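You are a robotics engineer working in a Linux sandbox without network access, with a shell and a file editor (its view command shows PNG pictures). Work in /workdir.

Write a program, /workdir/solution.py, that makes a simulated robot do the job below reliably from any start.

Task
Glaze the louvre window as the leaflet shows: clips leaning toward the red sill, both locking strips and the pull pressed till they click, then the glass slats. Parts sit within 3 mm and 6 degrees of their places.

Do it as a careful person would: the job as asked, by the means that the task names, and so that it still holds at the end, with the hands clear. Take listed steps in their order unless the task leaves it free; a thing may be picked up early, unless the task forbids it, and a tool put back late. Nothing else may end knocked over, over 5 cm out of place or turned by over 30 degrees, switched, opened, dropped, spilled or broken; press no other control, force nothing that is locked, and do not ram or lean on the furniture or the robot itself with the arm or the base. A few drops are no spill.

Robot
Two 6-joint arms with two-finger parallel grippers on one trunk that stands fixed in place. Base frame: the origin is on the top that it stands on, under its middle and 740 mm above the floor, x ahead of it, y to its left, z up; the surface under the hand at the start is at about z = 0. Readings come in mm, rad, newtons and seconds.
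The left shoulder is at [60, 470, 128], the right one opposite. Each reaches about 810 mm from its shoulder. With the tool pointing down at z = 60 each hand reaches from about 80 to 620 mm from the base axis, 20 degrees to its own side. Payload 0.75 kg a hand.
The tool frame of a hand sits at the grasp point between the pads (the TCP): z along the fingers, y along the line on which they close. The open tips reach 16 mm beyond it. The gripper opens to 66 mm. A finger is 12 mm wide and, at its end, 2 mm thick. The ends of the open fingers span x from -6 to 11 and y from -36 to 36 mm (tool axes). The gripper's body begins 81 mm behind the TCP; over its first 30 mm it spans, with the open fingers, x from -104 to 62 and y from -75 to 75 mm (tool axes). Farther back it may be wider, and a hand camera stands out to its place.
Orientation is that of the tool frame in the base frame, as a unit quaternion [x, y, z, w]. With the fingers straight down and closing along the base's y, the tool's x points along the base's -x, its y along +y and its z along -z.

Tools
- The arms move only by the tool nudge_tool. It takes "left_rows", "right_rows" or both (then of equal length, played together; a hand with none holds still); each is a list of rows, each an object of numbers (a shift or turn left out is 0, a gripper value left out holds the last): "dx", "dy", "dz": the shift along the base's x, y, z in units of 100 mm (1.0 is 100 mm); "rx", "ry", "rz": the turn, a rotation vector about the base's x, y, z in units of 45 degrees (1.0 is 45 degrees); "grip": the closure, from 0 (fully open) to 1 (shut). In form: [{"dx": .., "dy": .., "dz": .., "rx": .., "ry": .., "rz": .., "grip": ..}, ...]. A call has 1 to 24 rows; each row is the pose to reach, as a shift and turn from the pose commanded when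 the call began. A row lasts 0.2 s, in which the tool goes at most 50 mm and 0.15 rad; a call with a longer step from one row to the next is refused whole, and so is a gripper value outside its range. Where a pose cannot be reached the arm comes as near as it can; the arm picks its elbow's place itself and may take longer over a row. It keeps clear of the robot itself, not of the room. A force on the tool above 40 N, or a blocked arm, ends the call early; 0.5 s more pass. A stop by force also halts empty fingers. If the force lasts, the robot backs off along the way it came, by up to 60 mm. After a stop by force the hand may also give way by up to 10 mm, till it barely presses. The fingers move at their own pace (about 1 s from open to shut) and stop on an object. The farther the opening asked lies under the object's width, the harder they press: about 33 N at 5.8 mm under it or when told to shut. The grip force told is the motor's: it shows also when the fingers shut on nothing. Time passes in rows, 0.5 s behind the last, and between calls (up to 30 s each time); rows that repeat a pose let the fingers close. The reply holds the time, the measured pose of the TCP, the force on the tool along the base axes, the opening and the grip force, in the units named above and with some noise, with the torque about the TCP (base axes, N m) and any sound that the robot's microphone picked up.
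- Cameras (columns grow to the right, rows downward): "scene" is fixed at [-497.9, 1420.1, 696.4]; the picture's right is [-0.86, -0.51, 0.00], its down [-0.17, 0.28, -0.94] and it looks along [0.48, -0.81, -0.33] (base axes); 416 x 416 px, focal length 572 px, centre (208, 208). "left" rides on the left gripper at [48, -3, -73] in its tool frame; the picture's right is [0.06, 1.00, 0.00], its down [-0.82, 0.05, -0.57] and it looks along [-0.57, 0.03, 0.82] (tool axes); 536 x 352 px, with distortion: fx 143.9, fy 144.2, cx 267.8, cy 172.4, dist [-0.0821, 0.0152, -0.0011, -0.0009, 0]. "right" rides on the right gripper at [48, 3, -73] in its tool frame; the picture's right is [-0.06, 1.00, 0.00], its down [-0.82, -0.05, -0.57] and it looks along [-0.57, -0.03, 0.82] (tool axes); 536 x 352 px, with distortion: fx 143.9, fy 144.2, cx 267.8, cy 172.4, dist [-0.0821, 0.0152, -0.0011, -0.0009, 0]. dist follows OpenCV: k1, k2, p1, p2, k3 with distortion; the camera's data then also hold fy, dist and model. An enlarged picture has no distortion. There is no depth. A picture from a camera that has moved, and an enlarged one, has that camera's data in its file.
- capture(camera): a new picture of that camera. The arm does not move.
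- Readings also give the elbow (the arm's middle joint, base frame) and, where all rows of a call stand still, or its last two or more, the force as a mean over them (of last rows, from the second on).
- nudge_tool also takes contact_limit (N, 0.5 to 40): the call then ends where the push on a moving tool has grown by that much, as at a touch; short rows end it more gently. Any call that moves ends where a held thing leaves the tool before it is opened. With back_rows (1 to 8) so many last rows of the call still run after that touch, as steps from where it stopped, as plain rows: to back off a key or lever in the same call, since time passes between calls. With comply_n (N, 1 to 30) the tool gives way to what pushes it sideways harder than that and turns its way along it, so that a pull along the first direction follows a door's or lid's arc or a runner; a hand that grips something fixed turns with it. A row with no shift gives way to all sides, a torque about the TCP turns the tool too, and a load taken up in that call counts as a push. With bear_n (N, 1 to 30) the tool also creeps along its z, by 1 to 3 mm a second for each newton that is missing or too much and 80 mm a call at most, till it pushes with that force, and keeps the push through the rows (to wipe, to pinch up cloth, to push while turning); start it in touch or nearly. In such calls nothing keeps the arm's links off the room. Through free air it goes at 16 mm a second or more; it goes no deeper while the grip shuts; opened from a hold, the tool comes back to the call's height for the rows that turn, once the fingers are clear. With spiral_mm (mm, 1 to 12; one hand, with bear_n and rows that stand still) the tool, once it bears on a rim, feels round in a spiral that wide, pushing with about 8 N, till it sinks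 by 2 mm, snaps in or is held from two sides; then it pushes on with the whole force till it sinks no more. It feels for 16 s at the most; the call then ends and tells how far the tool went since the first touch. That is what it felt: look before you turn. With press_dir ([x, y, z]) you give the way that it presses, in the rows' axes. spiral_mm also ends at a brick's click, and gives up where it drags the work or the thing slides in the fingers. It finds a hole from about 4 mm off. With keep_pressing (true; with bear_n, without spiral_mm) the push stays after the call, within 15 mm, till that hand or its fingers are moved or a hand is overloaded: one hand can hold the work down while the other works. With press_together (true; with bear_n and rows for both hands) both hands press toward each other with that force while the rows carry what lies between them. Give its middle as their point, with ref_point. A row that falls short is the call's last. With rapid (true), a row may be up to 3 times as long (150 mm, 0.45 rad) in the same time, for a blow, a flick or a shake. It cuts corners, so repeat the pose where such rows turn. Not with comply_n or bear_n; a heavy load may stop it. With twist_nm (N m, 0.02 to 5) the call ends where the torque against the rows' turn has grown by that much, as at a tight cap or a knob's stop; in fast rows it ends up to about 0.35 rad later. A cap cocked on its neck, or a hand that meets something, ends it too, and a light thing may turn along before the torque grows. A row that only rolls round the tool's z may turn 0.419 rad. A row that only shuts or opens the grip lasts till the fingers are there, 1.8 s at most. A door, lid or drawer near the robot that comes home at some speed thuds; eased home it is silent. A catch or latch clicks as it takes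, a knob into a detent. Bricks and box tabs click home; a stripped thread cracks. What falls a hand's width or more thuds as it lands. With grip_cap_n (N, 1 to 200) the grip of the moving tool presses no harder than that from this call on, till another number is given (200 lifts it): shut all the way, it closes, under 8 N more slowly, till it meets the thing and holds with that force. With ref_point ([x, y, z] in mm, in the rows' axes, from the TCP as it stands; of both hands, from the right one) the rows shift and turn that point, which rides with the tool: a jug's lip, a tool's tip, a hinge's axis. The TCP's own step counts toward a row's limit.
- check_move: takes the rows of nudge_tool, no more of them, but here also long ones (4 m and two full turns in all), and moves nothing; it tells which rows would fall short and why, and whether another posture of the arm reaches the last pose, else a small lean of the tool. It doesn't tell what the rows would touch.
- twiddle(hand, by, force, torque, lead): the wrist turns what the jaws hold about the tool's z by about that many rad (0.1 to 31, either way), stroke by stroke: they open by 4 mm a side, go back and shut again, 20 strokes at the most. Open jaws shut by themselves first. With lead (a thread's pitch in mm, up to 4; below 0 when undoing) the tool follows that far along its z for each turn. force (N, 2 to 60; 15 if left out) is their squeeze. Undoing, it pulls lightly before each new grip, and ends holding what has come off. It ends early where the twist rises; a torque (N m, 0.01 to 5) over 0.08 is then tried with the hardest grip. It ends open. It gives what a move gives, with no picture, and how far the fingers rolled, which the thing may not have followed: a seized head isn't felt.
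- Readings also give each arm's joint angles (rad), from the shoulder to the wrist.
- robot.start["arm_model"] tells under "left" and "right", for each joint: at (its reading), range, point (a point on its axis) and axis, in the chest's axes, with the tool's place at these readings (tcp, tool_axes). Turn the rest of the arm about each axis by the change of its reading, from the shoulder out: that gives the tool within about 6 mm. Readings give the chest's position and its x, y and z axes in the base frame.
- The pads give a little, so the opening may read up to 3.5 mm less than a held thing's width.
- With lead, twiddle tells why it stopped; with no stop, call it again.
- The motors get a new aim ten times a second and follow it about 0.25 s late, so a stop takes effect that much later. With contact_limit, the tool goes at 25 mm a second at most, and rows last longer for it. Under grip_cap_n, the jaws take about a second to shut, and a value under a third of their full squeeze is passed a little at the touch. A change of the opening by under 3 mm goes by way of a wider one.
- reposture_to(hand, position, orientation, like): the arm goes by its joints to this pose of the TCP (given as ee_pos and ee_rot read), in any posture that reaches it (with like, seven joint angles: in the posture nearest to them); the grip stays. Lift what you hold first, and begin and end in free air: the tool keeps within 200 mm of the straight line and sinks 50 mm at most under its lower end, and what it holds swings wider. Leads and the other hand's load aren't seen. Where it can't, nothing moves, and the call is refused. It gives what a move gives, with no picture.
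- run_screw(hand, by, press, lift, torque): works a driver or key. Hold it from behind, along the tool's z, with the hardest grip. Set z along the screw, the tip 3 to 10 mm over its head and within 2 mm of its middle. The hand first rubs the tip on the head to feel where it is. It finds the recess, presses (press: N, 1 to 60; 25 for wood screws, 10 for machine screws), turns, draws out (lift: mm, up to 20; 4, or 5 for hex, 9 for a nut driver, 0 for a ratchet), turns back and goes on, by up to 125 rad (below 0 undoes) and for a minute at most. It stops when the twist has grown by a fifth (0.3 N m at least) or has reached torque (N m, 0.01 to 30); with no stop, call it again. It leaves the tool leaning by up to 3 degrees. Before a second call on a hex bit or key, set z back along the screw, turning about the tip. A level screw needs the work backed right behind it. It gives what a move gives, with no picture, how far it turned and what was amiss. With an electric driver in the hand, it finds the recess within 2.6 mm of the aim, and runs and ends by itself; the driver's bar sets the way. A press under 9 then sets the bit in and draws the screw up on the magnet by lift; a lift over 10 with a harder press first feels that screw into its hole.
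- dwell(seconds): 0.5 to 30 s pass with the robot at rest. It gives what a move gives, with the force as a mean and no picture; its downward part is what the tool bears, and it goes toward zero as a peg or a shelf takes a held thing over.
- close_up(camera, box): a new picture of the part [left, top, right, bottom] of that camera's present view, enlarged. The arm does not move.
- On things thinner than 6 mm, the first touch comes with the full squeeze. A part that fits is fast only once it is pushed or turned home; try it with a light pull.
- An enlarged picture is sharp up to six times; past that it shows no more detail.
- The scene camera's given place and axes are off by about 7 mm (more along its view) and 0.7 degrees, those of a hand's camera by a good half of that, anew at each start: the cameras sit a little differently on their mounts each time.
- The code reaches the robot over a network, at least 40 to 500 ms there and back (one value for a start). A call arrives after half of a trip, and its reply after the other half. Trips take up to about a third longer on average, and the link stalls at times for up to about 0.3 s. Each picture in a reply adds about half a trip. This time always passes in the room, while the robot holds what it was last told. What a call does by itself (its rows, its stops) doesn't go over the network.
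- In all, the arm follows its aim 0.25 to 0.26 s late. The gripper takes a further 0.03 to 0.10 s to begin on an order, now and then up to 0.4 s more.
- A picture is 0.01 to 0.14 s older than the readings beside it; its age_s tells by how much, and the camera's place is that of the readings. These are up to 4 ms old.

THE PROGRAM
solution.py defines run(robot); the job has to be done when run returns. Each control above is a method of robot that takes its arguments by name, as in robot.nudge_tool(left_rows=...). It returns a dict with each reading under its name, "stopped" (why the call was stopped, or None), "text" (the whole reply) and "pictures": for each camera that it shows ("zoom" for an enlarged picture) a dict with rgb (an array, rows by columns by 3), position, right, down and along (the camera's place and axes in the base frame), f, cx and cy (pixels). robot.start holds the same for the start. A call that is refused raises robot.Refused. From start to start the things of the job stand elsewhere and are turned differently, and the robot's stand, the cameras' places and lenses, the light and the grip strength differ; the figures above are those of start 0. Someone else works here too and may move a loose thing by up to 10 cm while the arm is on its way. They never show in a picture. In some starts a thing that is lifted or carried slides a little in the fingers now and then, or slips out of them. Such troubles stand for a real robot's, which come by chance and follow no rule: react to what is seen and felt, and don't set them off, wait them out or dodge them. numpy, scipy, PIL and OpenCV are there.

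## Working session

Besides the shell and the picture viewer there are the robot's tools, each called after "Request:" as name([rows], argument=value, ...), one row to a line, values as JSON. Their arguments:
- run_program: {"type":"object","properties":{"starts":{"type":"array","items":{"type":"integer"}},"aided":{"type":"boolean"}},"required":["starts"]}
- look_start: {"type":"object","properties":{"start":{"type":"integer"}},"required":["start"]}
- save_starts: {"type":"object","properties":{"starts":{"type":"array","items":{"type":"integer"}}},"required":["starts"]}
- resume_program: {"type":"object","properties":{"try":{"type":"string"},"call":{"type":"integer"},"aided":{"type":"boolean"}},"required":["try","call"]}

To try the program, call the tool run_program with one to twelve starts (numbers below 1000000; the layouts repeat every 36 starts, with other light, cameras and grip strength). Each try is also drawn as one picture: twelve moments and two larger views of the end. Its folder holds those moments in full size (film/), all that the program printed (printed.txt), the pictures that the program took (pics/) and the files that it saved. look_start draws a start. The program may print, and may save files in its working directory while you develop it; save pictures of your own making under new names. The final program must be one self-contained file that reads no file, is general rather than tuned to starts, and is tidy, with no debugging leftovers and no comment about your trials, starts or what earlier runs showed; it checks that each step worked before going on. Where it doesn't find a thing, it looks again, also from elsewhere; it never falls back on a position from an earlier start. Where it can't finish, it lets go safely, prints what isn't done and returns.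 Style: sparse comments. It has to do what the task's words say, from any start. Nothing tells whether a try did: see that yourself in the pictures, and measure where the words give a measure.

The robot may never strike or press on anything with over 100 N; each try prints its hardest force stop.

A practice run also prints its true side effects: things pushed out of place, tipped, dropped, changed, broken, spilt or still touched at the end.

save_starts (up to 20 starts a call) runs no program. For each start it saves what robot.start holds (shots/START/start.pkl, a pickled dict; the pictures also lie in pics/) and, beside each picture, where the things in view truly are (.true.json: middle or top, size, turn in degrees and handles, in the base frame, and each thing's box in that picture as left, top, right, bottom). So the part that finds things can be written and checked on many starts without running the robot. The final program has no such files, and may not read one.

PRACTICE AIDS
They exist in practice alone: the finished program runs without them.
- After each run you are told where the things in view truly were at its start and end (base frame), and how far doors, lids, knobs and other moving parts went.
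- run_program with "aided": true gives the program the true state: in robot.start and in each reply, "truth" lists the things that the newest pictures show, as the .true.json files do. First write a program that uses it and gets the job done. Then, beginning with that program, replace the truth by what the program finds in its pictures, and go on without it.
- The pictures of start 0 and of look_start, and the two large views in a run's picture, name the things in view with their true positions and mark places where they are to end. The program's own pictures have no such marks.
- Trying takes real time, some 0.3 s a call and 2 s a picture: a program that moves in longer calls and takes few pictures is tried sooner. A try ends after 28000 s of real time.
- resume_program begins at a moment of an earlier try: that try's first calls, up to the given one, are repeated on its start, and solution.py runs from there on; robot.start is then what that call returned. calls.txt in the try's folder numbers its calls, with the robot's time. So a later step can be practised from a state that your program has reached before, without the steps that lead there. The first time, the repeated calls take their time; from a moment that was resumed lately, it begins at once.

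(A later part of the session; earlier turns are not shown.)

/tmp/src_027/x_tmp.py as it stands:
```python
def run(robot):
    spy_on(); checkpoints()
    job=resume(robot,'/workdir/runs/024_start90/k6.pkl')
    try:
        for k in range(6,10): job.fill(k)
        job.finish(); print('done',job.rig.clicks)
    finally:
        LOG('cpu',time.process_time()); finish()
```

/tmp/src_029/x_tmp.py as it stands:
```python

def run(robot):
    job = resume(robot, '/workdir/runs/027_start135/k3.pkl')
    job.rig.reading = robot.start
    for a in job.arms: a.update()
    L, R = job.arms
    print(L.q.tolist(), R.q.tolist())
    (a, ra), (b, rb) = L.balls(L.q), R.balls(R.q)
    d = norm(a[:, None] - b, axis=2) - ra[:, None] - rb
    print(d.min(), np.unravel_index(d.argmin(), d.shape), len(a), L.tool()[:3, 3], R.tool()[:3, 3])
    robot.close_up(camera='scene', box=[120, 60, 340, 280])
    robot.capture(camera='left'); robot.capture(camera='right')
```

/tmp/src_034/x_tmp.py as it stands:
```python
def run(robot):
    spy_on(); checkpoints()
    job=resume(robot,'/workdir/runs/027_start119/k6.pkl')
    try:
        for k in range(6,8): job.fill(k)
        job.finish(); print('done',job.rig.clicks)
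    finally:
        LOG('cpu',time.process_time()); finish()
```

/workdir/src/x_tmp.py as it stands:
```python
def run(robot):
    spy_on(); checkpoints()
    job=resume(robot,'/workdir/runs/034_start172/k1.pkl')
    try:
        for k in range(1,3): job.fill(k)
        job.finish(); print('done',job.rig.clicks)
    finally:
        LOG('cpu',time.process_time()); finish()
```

```bash
cd /workdir; ls; ls runs | tail -15; cat mk.sh; cat mkres.sh; wc -l src/*
```

```text
__pycache__
dev
mk.sh
mkres.sh
mont.py
pics
runs
shots
solution.py
src
start0
summ.py
v
030_start113
031_start109
032_start114
033_start119
034_start146
034_start147
034_start148
034_start151
034_start152
034_start158
034_start160
034_start161
034_start164
034_start172
035_start172
#!/bin/bash
cd /workdir
export LC_ALL=C
if [ -z "$1" ]; then cat src/[a-w]*_*.py > solution.py; else cat src/[a-w]*_*.py src/x_dev.py src/$1 > solution.py; fi
python3 -m py_compile solution.py && wc -l solution.py
#!/bin/bash
cd /workdir; sed "s/RUN/$1/; s/FROM/$2/g; s/TO)/$3)/" src/x_res.py > src/x_tmp.py; ./mk.sh x_tmp.py; grep "== mark k$2 " runs/$1/log.txt
   170 src/a_geo.py
   188 src/b_shapes.py
   113 src/c_kinds.py
   318 src/d_vision.py
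   158 src/dz_find.py
   273 src/e_arm.py
   142 src/f_rig.py
   160 src/g_plan.py
   207 src/h_job.py
   453 src/i_job.py
    40 src/x_ctl.py
    99 src/x_dev.py
    43 src/x_e1.py
    25 src/x_e2.py
    31 src/x_e3.py
    32 src/x_e4.py
    21 src/x_foot.py
     7 src/x_full.py
    45 src/x_meas.py
     8 src/x_res.py
    42 src/x_survey.py
     8 src/x_tmp.py
  2583 total
```

```bash
cd /workdir; cat src/a_geo.py src/b_shapes.py src/c_kinds.py
```

```text
"""Glazes the louvre window: six clips, two locking strips, the pull, three slats."""
import re
from contextlib import suppress
from copy import copy
from functools import lru_cache
from itertools import product

import cv2
import numpy as np
from scipy.spatial import ConvexHull
from scipy.spatial.transform import Rotation

cv2.setNumThreads(1)
RNG = np.random.default_rng(0)
norm = np.linalg.norm


class Trouble(Exception):
    """A step did not work; it may be tried again."""


# ---------------------------------------------------------------- geometry (mm, rad)

def unit(v):
    v = np.asarray(v, float)
    return v / np.maximum(norm(v, axis=-1, keepdims=True), 1e-12)


def pose(R=np.eye(3), p=(0, 0, 0)):
    R, p = np.asarray(R, float), np.asarray(p, float)
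    T = np.zeros(np.broadcast_shapes(R.shape[:-2], p.shape[:-1]) + (4, 4))
    T[..., :3, :3], T[..., :3, 3], T[..., 3, 3] = R, p, 1
    return T


def shift(x=0, y=0, z=0):
    return pose(p=np.stack(np.broadcast_arrays(x, y, z), -1))


def spin(axis, angle):
    T = np.tile(np.eye(4), np.shape(angle) + (1, 1))
    i, j = (axis + 1) % 3, (axis + 2) % 3
    T[..., i, i] = T[..., j, j] = np.cos(angle)
    T[..., j, i] = np.sin(angle)
    T[..., i, j] = -T[..., j, i]
    return T


def rx(degrees):
    return spin(0, np.radians(degrees))


def ry(degrees):
    return spin(1, np.radians(degrees))


def rz(degrees):
    return spin(2, np.radians(degrees))


def inv(T):
    R = np.swapaxes(T[..., :3, :3], -1, -2)
    return pose(R, -(R @ T[..., :3, 3:])[..., 0])


def apply(T, points):
    points = np.asarray(points, float)
    offset = T[..., :3, 3] if points.ndim == 1 else T[..., None, :3, 3]
    return points @ np.swapaxes(T[..., :3, :3], -1, -2) + offset


def twist(x):
    x = np.array(x, float)
    R = Rotation.from_rotvec(x[..., 3:].reshape(-1, 3)).as_matrix()
    return pose(R.reshape(x.shape[:-1] + (3, 3)), x[..., :3])


def untwist(T):
    w = Rotation.from_matrix(T[..., :3, :3].reshape(-1, 3, 3)).as_rotvec()
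    return np.concatenate([T[..., :3, 3], w.reshape(T.shape[:-2] + (3,))], -1)


def adjoint(T, cov):
    """A pose's covariance, restated in the axes that T is given in."""
    R = T[:3, :3]
    A = np.block([[R, np.cross(T[:3, 3], R.T).T], [np.zeros((3, 3)), R]])
    return A @ cov @ A.T


def angle(A, B):
    trace = (A[..., :3, :3] * B[..., :3, :3]).sum((-1, -2))
    return np.degrees(np.arccos(np.clip((trace - 1) / 2, -1, 1)))


def axes_along(z):
    z = unit(z)
    x = unit(np.cross(np.where(abs(z[..., :1]) < .9, [1, 0, 0], [0, 1, 0]), z))
    return pose(np.stack([x, np.cross(z, x), z], -1))


def spread(mm, degrees):
    """Standard deviations of a pose: three shifts, three turns."""
    return np.r_[np.ones(3) * mm, np.ones(3) * np.radians(degrees)]


DOWN = ry(180)

# ---------------------------------------------------------------- arm kinematics

LINKS = np.array([(0, 0, 0), (0, 0, 0), (59.55, 0, 300), (0, 0, 200), (0, 0, 100), (0, 0, 0)])
AXES = (2, 1, 1, 2, 1, 2)
WRIST_TO_TCP = 199.8
LOWEST = np.array([-2.6, -1.3, .42, -2.95, .2, -2.97])
HIGHEST = np.array([2.6, 1.16, 2.95, 2.95, 2.12, 2.97])
MASSES = ((1, .79, (20, 0, 210)), (2, .32, (0, 0, 105)), (3, .41, (0, 0, 55)),
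          (4, .12, (0, 0, 45)), (5, .75, (-12, 0, 110)))


def shoulder(side):
    return np.array([60., 470 * side, 128])


def chain(side, q):
    """Frames of the six joints and of the tool."""
    T, frames = pose(p=shoulder(side)), []
    for k in range(6):
        joint = spin(AXES[k], q[..., k])
        joint[..., :3, 3] = LINKS[k]
        T = T @ joint
        frames.append(T)
    return np.stack(frames + [T @ shift(z=WRIST_TO_TCP)], -3)


def forward(side, q):
    return chain(side, q)[..., 6, :, :]


def inverse(side, T):
    w = T[..., :3, 3] - WRIST_TO_TCP * T[..., :3, 2] - shoulder(side)
    upper, lower, kink = np.hypot(59.55, 300), 300, np.arctan2(59.55, 300)
    bend = np.arccos(np.clip(((w * w).sum(-1) - upper ** 2 - lower ** 2) / (2 * upper * lower), -1, 1))
    q1 = np.arctan2(w[..., 1], w[..., 0])
    q2 = (np.arctan2(np.hypot(w[..., 0], w[..., 1]), w[..., 2]) - kink
          - np.arctan2(lower * np.sin(bend), upper + lower * np.cos(bend)))
    q3 = bend + kink
    M = np.swapaxes(spin(2, q1) @ spin(1, q2 + q3), -1, -2)[..., :3, :3] @ T[..., :3, :3]
    return np.stack([q1, q2, q3, np.arctan2(M[..., 1, 2], M[..., 0, 2]),
                     np.arccos(np.clip(M[..., 2, 2], -1, 1)), np.arctan2(M[..., 2, 1], -M[..., 2, 0])], -1)


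def slack(q):
    """Least distance of a posture from the joint limits."""
    return np.minimum(q - LOWEST, HIGHEST - q).min(-1)


def jacobian(side, q):
    F = chain(side, q)
    axes = np.array([F[k, :3, AXES[k]] for k in range(6)])
    return np.c_[np.cross(axes, F[6, :3, 3] - F[:6, :3, 3]), axes].T


def gravity(side, q, load=0.):
    """Torque (N m) of the arm's weight and its load about each joint."""
    F, torque = chain(side, q), np.zeros(q.shape)
    for link, mass, centre in MASSES + ((6, load, (0, 0, 35)),):
        at = apply(F[..., link, :, :], centre)
        for k in range(1, min(link, 5) + 1):
            arm, axis = at - F[..., k, :3, 3], F[..., k, :3, AXES[k]]
            torque[..., k] += 9.81e-3 * mass * (arm[..., 0] * axis[..., 1] - arm[..., 1] * axis[..., 0])
    return torque


# ---------------------------------------------------------------- shapes

def box(x, y, z, T=np.eye(4)):
    return apply(T, list(product(x, y, z)))


def lathe(profile, sides=20):
    """Convex body of revolution about z from (radius, height) pairs."""
    a = np.arange(sides) * 2 * np.pi / sides
    return np.concatenate([np.c_[r * np.cos(a), r * np.sin(a), np.full(sides, z)] for r, z in profile])


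class Solid:
    """A union of convex pieces; with a step, also sample points along its edges."""

    def __init__(self, pieces, step=None, marks=()):
        self.pieces = [np.asarray(p, float) for p in pieces]
        hulls = [ConvexHull(p) for p in self.pieces]
        faces = [np.unique(h.equations.round(4), axis=0) for h in hulls]
        self.planes = np.array([np.resize(f, (max(map(len, faces)), 4)) for f in faces])
        self.corners = np.concatenate(self.pieces)
        self.low, self.high = self.corners.min(0), self.corners.max(0)
        self.middle, self.radius = (self.low + self.high) / 2, norm(self.high - self.low) / 2
        if step:
            edges = [(*h.points[np.intersect1d(h.simplices[i], h.simplices[j])], *h.equations[[i, j], :3])
                     for h in hulls for i, row in enumerate(h.neighbors) for j in row
                     if i < j and h.equations[i, :3] @ h.equations[j, :3] < .999]
            samples = self.sample(edges, step)
            at, _, one, two = samples
            dot = (one * two).sum(1, keepdims=True)
            probes = (one + two, one * 1.5 - two * (.5 + dot), two * 1.5 - one * (.5 + dot))
            samples = samples[:, np.all([self.distance(at + .1 * unit(p)) > 0 for p in probes], 0)]
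            self.sharp = (samples[2] * samples[3]).sum(1) < .8
            if len(marks):
                samples = np.concatenate([samples, self.sample(marks, step / 3)], 1)
                self.sharp = np.r_[self.sharp, np.ones(samples.shape[1] - len(self.sharp), bool)]
            self.at, self.tangent, *self.normals = samples

    @staticmethod
    def sample(edges, step):
        rows = []
        for a, b, one, two in edges:
            n = max(1, round(norm(b - a) / step))
            rows += [(a + (b - a) * (k + .5) / n, unit(b - a), one, two) for k in range(n)]
        return np.swapaxes(np.array(rows, float), 0, 1)

    def heights(self, points):
        flat = self.planes.reshape(-1, 4)
        return (flat[:, :3] @ points.T + flat[:, 3:]).reshape(self.planes.shape[:2] + (len(points),))

    def distance(self, points):
        return self.heights(points).max(1).min(0)

    def hides(self, points, eye):
        """Which points are hidden from the eye."""
        ray = eye - points
        t = np.clip(((self.middle - points) * ray).sum(1) / (ray * ray).sum(1), 0, 1)
        near = norm(points + t[:, None] * ray - self.middle, axis=1) < self.radius
        a, b = self.heights(points[near]), self.heights(eye[None])
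        t = a / (a - b + 1e-12)
        enter, leave = np.where(a > 0, t, 0).max(1), np.where(b > 0, t, 1).min(1)
        near[near] = ((enter < leave) & ~((a > 0) & (b > 0)).any(1)).any(0)
        return near


def joined(bodies):
    """One solid made of several (solid, pose) pairs, without the edges at which they meet."""
    whole, samples, sharp = Solid([apply(T, piece) for solid, T in bodies for piece in solid.pieces]), [], []
    for solid, T in bodies:
        at, keep = apply(T, solid.at), np.ones(len(solid.at), bool)
        for other, place in bodies:
            keep &= (place is T) | (other.distance(apply(inv(place), at)) > 1.2)
        samples.append(np.r_[[at], np.array([solid.tangent, *solid.normals]) @ T[:3, :3].T][:, keep])
        sharp.append(solid.sharp[keep])
    whole.at, whole.tangent, *whole.normals = np.concatenate(samples, 1)
    whole.sharp = np.concatenate(sharp)
    return whole


def outline(points, z):
    up = np.array([0, 0, 1.])
    points = [np.array([*p, z], float) for p in points]
    return [(a, b, up, up) for a, b in zip(points, points[1:])]


FRAME_TOP = 40
SLOT_Y = (-54, 21, 96)
STRIP_X, STRIP_Y, PEG_Y = 134.4, 6, 120
PULL_HOLE = (0, -123.4)


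def make_frame():
    pieces = [box((-156, 156), (-146, -134), (0, 40)), box((-120, 120), (-134, -112), (0, 40)),
              box((-120, 120), (124, 146), (0, 40))]
    circle = np.c_[np.cos(np.arange(13) * np.pi / 6), np.sin(np.arange(13) * np.pi / 6)]
    slot = np.array([(120, -3.2), (126, -3.2), (126, -7.15), (134.3, -7.15), (134.3, 7.15), (126, 7.15),
                     (126, 3.2), (120, 3.2)])
    marks = outline(4.1 * circle + PULL_HOLE, FRAME_TOP)
    for s in (-1, 1):
        pieces.append(box((120 * s, 147.7 * s), (-134, 146), (0, 40)))
        inward = np.array([-s, 0, 0.])
        for y in SLOT_Y:
            lines = outline(slot * (s, 1) + (0, y), FRAME_TOP)
            marks += lines[:2] + lines[5:] if (s, y) == (1, SLOT_Y[1]) else lines  # one slot shows only its neck
            marks += [(*box([120 * s], [y + side], (22, 40)), inward, inward) for side in (-3.2, 3.2)]
        for y in (-PEG_Y, PEG_Y):
            marks += outline(3.2 * circle + (s * STRIP_X, STRIP_Y + y), FRAME_TOP)
    return Solid(pieces, 4, marks)


def make_clip(s):
    """Origin: foot of the channel, on the back of its web; s = 1 has the groove toward +x."""
    lean = rx(30)
    pieces = [box((0, 2.6), (-7, 7), (0, 64), lean), box((0, 15), (-7, 7), (0, 4), lean),
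              box((-5.7, 1.8), (-11, -5), (-2, 18)),
              np.r_[box((-13.8, -5.7), (-14.95, -1.05), (-2.7, 18)), box((-12.6, -6.9), (-13.7, -2.3), (-4,))]]
    for side in (-1, 1):
        pieces.append(np.r_[box((0, 15), (3 * side, 7 * side), (0, 64), lean),
                            box((0, 15), (5.8 * side, 7 * side), (72,), lean)])
    return Solid([p * (s, 1, 1) for p in pieces], 1.5)


FRAME = make_frame()
FRAME_FACE = Solid([p * (1, 1, .01) + (0, 0, .99 * FRAME_TOP) for p in FRAME.pieces[1:]], 4)
TRAY = Solid([box((-100, 100), (-65, 65), (0, 4))]
             + [box((x - 13, x + 13), (39 * s, 55 * s), (4, 24)) for x in (-70, 0, 70) for s in (-1, 1)], 4)
STRIP_RACK = Solid([box((85 * s, 95 * s), (-45, 45), (0, 14)) for s in (-1, 1)] + [box((-85, 85), (-5, 5), (0, 4))], 3)
PULL_RACK = Solid([box((-20, 20), (-20, 20), (0, 12))], 3)
SLAT_RACK = Solid([box((70 * s, 94 * s), (-87, 87), (0, 36)) for s in (-1, 1)] + [box((-70, 70), (-5, 5), (0, 4))], 4)
BOARD = Solid([box((-210, 210), (0, 4), (0, 297), shift(z=8) @ rx(-30))], 6)
LEAFLET = Solid([np.r_[BOARD.corners, box((-210, 210), (0, 194), (0,))]])


@lru_cache
def hand_solid(width):
    """What the hand hides from a camera, in the tool's frame."""
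    finger = [(x, y, z) for x, z, ys in ((-2, 16.5, (-.2, 2)), (9, 16.5, (-.2, 2)), (20, -33, (4, 21)),
                                         (23, -53, (5, 24)), (-27, -53, (6, 24))) for y in ys]
    knuckle = [(x, y, z) for y in (5.5, 26)
               for x, z in ((20, -34), (28, -44), (31, -50), (31, -57), (27, -62), (-27, -62), (-27, -50))]
    carriage = [(x, y, z) for x in (-22, 22) for y, z in ((7, -60), (28, -60), (7, -82), (44, -82))]
    pieces = [(np.array(p) + (0, width / 2, 0)) * (1, s, 1) for p in (finger, knuckle, carriage) for s in (-1, 1)]
    return Solid(pieces + [box((-32, 26), (-75, 75), (-150, -81)), box((-106, -32), (-23, 23), (-135, -90))])


def hand_balls(width):
    """Balls (x, y, z, radius) that fill the hand."""
    balls = []
    for z in (14, 9, 3, -5, -15, -28, -45, -65):
        back = 16 - z
        inner, outer = .094 * back, min(1.5 + .39 * back, 26)
        r = max(2, .6 * (outer - inner))
        for x in np.linspace(max(-1.5 - .355 * back, -26) + r, 8.4 + (.21 if z > -40 else .3) * back - r, 3):
            balls += [(x, s * (width + inner + outer) / 2, z, r) for s in (-1, 1)]
    balls += [(x, y, -99, 19) for x in (-14, 10) for y in (-58, -29, 0, 29, 58)]
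    balls += [(-85, -10, -112, 26), (-85, 10, -112, 26), (-48, 0, -125, 22), (0, -24, -135, 34), (0, 24, -135, 34)]
    return np.array(balls + [(0, 0, -175, 36), (53, 0, -81, 20)])


def clearance(centres, radii, bodies, floor=-2):
    """Least gap between each set of balls and the table or the given (solid, pose) pairs."""
    points = centres.reshape(-1, 3)
    radii = np.broadcast_to(radii, centres.shape[:-1]).ravel()
    gaps = points[:, 2] - radii - floor
    for solid, T in bodies:
        corners = apply(T, solid.corners)
        near = np.flatnonzero(points[:, 2] - radii < corners[:, 2].max() + 30)
        for k in (0, 1):
            at, reach = points[near, k], radii[near] + 30
            near = near[(at > corners[:, k].min() - reach) & (at < corners[:, k].max() + reach)]
        if len(near):
            gaps[near] = np.minimum(gaps[near], solid.distance(apply(inv(T), points[near])) - radii[near])
    return np.minimum(gaps.reshape(centres.shape[:-1]).min(-1), 30)


def ball_gap(a, ra, b, rb):
    squares = (a * a).sum(-1)[..., :, None] + (b * b).sum(-1)[..., None, :] - 2 * a @ np.swapaxes(b, -1, -2)
    return (np.sqrt(np.maximum(squares, 0)) - ra[:, None] - rb).min((-1, -2))


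FOOT = Solid([lathe(((118, 0), (120, 90), (96, 150), (50, 185)), 16), box((-220, 0), (-70, 70), (0, 90))])
POLE = Solid([lathe(((55, 0), (55, 90)), 8), box((-150, 40), (-35, 35), (0, 900))])
FIXTURES = [(FOOT, shift(60, 470)), (FOOT, shift(60, -470)), (POLE, shift())]
BASE = Solid([lathe(((108, 0), (108, 10)), 16), lathe(((78, 10), (78, 130)), 12), box((-220, 0), (-70, 70), (0, 80))])
STANDS = [(BASE, shift(60, 470)), (BASE, shift(60, -470)), (POLE, shift())]
SPHERE = lathe(((.5, -.87), (1, 0), (.5, .87)), 8)


# ---------------------------------------------------------------- the parts

PAD, FINGERTIP = np.array([3.45, 0, 11]), np.array([3.45, 0, 16])


def pinches(closing, centres, width, cost=0., angles=range(0, 360, 15), depth=0):
    """Rows (pose of the part in the tool's frame, width, cost) for pinches along one axis of closing."""
    return [(shift(*PAD) @ shift(z=-depth) @ rz(flip) @ ry(a) @ inv(closing) @ shift(*-np.array(centre, float)), width, cost)
            for centre in centres for a in angles for flip in (0, 180)]


class Kind:
    """A sort of part: its shape, its symmetries, the ways to hold it, and the tips that enter first.

    A bar-like part has a spine: its axes, its half length and its cross section. seat is how it
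    settles in its place. A part that clicks has buttons: the spots on which to press it.
    """

    def __init__(self, name, solid, mass, grips, turns, tips, travel, spine=None, seat=np.eye(4), buttons=()):
        self.name, self.solid, self.mass, self.turns = name, solid, mass, np.array(turns)
        self.tips, self.travel, self.long = np.array(tips, float), travel, len(tips) > 1
        self.spine, self.seat, self.buttons, self.aloft = spine, seat, buttons, max(travel + 40, 80)
        cloud = RNG.uniform(solid.low, solid.high, (12000, 3))
        cloud = cloud[solid.distance(cloud) < 0]
        self.centre = cloud.mean(0)
        centres = [cloud[0]]
        gaps = norm(cloud - cloud[0], axis=1)
        while gaps.max() > 7 and len(centres) < 45:
            centres.append(cloud[gaps.argmax()])
            gaps = np.minimum(gaps, norm(cloud - centres[-1], axis=1))
        self.balls = np.c_[centres, np.full(len(centres), gaps.max() * .6)]
        self.grips, self.widths, self.costs = self.usable(*map(np.array, zip(*grips)))
        self.views = unit(RNG.normal(size=(300, 3)))
        self.patches, self.areas = [], []
        for axes in axes_along(self.views):
            cells = np.round(cloud @ axes[:3, :2] / (solid.radius / 20)) @ [1, 1000]
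            filled = np.sort(np.unique(cells, return_index=True)[1])
            self.patches.append(cloud[np.resize(RNG.permutation(filled), 130)])
            self.areas.append(len(filled))
        self.patches, self.areas = np.float32(self.patches), np.array(self.areas) / np.mean(self.areas)

    def usable(self, grips, widths, costs):
        """Those of the grips in which the open hand is clear of the part."""
        keep = np.zeros(len(grips), bool)
        for width in np.unique(widths):
            balls, k = hand_balls(width + 8), widths == width
            keep[k] = clearance(apply(inv(grips[k]), balls[:, :3]), balls[:, 3], [(self.solid, np.eye(4))], -999) > 1
        return grips[keep], widths[keep], costs[keep]

    def rough_grips(self, T, n=20000):
        """Random pinches from above across the spine of a part at T; it turns square as the fingers shut."""
        axes, half, section = self.spine
        roll, along, shallow, skew = RNG.uniform((0, -1, 0, -.8), (2 * np.pi, 1, 3, .8), (n, 4)).T
        grips = (shift(*PAD) @ shift(z=shallow) @ spin(2, skew) @ ry(RNG.uniform(0, 360, n)) @ spin(2, roll)
                 @ shift(z=half * along) @ inv(axes))
        widths = abs(np.c_[np.sin(roll), np.cos(roll)]) @ section
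        costs = (widths - min(section)) / 8 + shallow / 6 + along ** 2 / 2 + 2 * abs(grips[:, 2, :3] @ axes[:3, 2]) ** 4
        widths = np.round(widths / np.cos(skew) + 12 * abs(np.tan(skew)))
        k = (T @ inv(grips))[:, 2, 2] < -.5
        return self.usable(grips[k], widths[k], (costs + 4 * skew ** 2)[k])

    def apart(self, A, B):
        """How far (mm) the part's corners lie apart in two poses, symmetries aside."""
        corners = box(*zip(self.solid.low, self.solid.high))
        return norm(apply(A @ self.turns, corners) - apply(B, corners), axis=-1).max(-1).min()

    def doubt(self, mm, degrees):
        return spread(mm, degrees) * (1, 1, 1, 1, 1, 1 if len(self.turns) < 9 else 1e-3)


def clip_kind(colour, s):
    along = [apply(rx(30), (7.5 * s, 0, height)) for height in (14, 26, 38, 48, 58)]
    grips = (pinches(rx(30) @ rz(90), along[2:4], 15, angles=range(0, 360, 10))
             + pinches(rx(30) @ rz(90), along[2:4], 15, 1, depth=-3.5) + pinches(rx(30), along[2:4], 14, 1.5, depth=-3.5)
             + pinches(rx(30) @ rz(90), [along[1], along[4]], 15, .5) + pinches(rx(30), along, 14, .8))
    return Kind(colour + ' clip', make_clip(s), .01, grips, [np.eye(4)], [(-8 * s, -8, -4)], 22,
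                (rx(30) @ shift(7.5 * s, 0, 36), 30, (15, 14)), shift(0, .5, .3) @ rx(2) @ ry(1.2 * s) @ rz(-.7 * s))


def strip_kind():
    pegs = [lathe(((2, -8), (3, -6), (3, 1)), 12) + (0, y, 0) for y in (-PEG_Y, PEG_Y)]
    grips = pinches(rx(90), [(0, y, 6) for y in (0, 24)], 12, .5, (75, 90, 105, 255, 270, 285), 3)
    for y in range(0, 57, 7):
        grips += pinches(rz(90), [(0, y, 6)], 21, (y / 50) ** 2, range(0, 360, 10 if y else 15), -2)
    return Kind('strip', Solid([box((-10.2, 10.2), (-137.7, 137.7), (.3, 11.7))] + pegs, 2.5), .1, grips,
                rz([0, 180]), [(0, y, -8) for y in (-PEG_Y, PEG_Y)], 8,
                (shift(z=6) @ rx(90), 45, (20.4, 11.4)), buttons=[(0, y, 12) for y in (0, -105, 105)])


def pull_kind():
    profile = (((2.4, -9), (3.9, -7), (3.9, 1)), ((9, 0), (9, 3), (6, 6)), ((6, 6), (13, 13), (13, 22), (9, 26)))
    grips = (pinches(np.eye(4), [(0, 0, 17.5)], 26, angles=range(0, 181, 15))
             + pinches(np.eye(4), [(0, 0, -4)], 7.8, 1.5, range(0, 46, 15)))
    return Kind('pull', Solid([lathe(part, 32) for part in profile], 1.5), .06, grips,
                rz(np.arange(0, 360, 15)), [(0, 0, -9)], 9, buttons=[(0, 0, 26)])


def slat_kind():
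    grips = [grip for x in (0, 12, 24) for grip in pinches(np.eye(4), [(x, 0, 27)], 5, x / 12, range(130, 231, 10))]
    return Kind('slat', Solid([box((-116, 116), (-2.5, 2.5), (-45, 45))], 3), .26, grips,
                [np.eye(4), rx(180), ry(180), rz(180)], [(x, 0, -45) for x in (-116, 116)], 68)


WHITE, BLACK = clip_kind('white', 1), clip_kind('black', -1)
STRIP, PULL, SLAT = strip_kind(), pull_kind(), slat_kind()

# Where each part ends, in the frame's axes, in the leaflet's order.
PLACES = ([(kind, shift(119.7 * s, y + 8, 22)) for kind, s in ((WHITE, -1), (BLACK, 1)) for y in SLOT_Y]
          + [(STRIP, shift(STRIP_X * s, STRIP_Y, FRAME_TOP)) for s in (-1, 1)]
          + [(PULL, shift(*PULL_HOLE, FRAME_TOP))]
          + [(SLAT, shift(0, y + 8.5, 22.3) @ rx(32.2) @ shift(z=49)) for y in SLOT_Y[::-1]])
```

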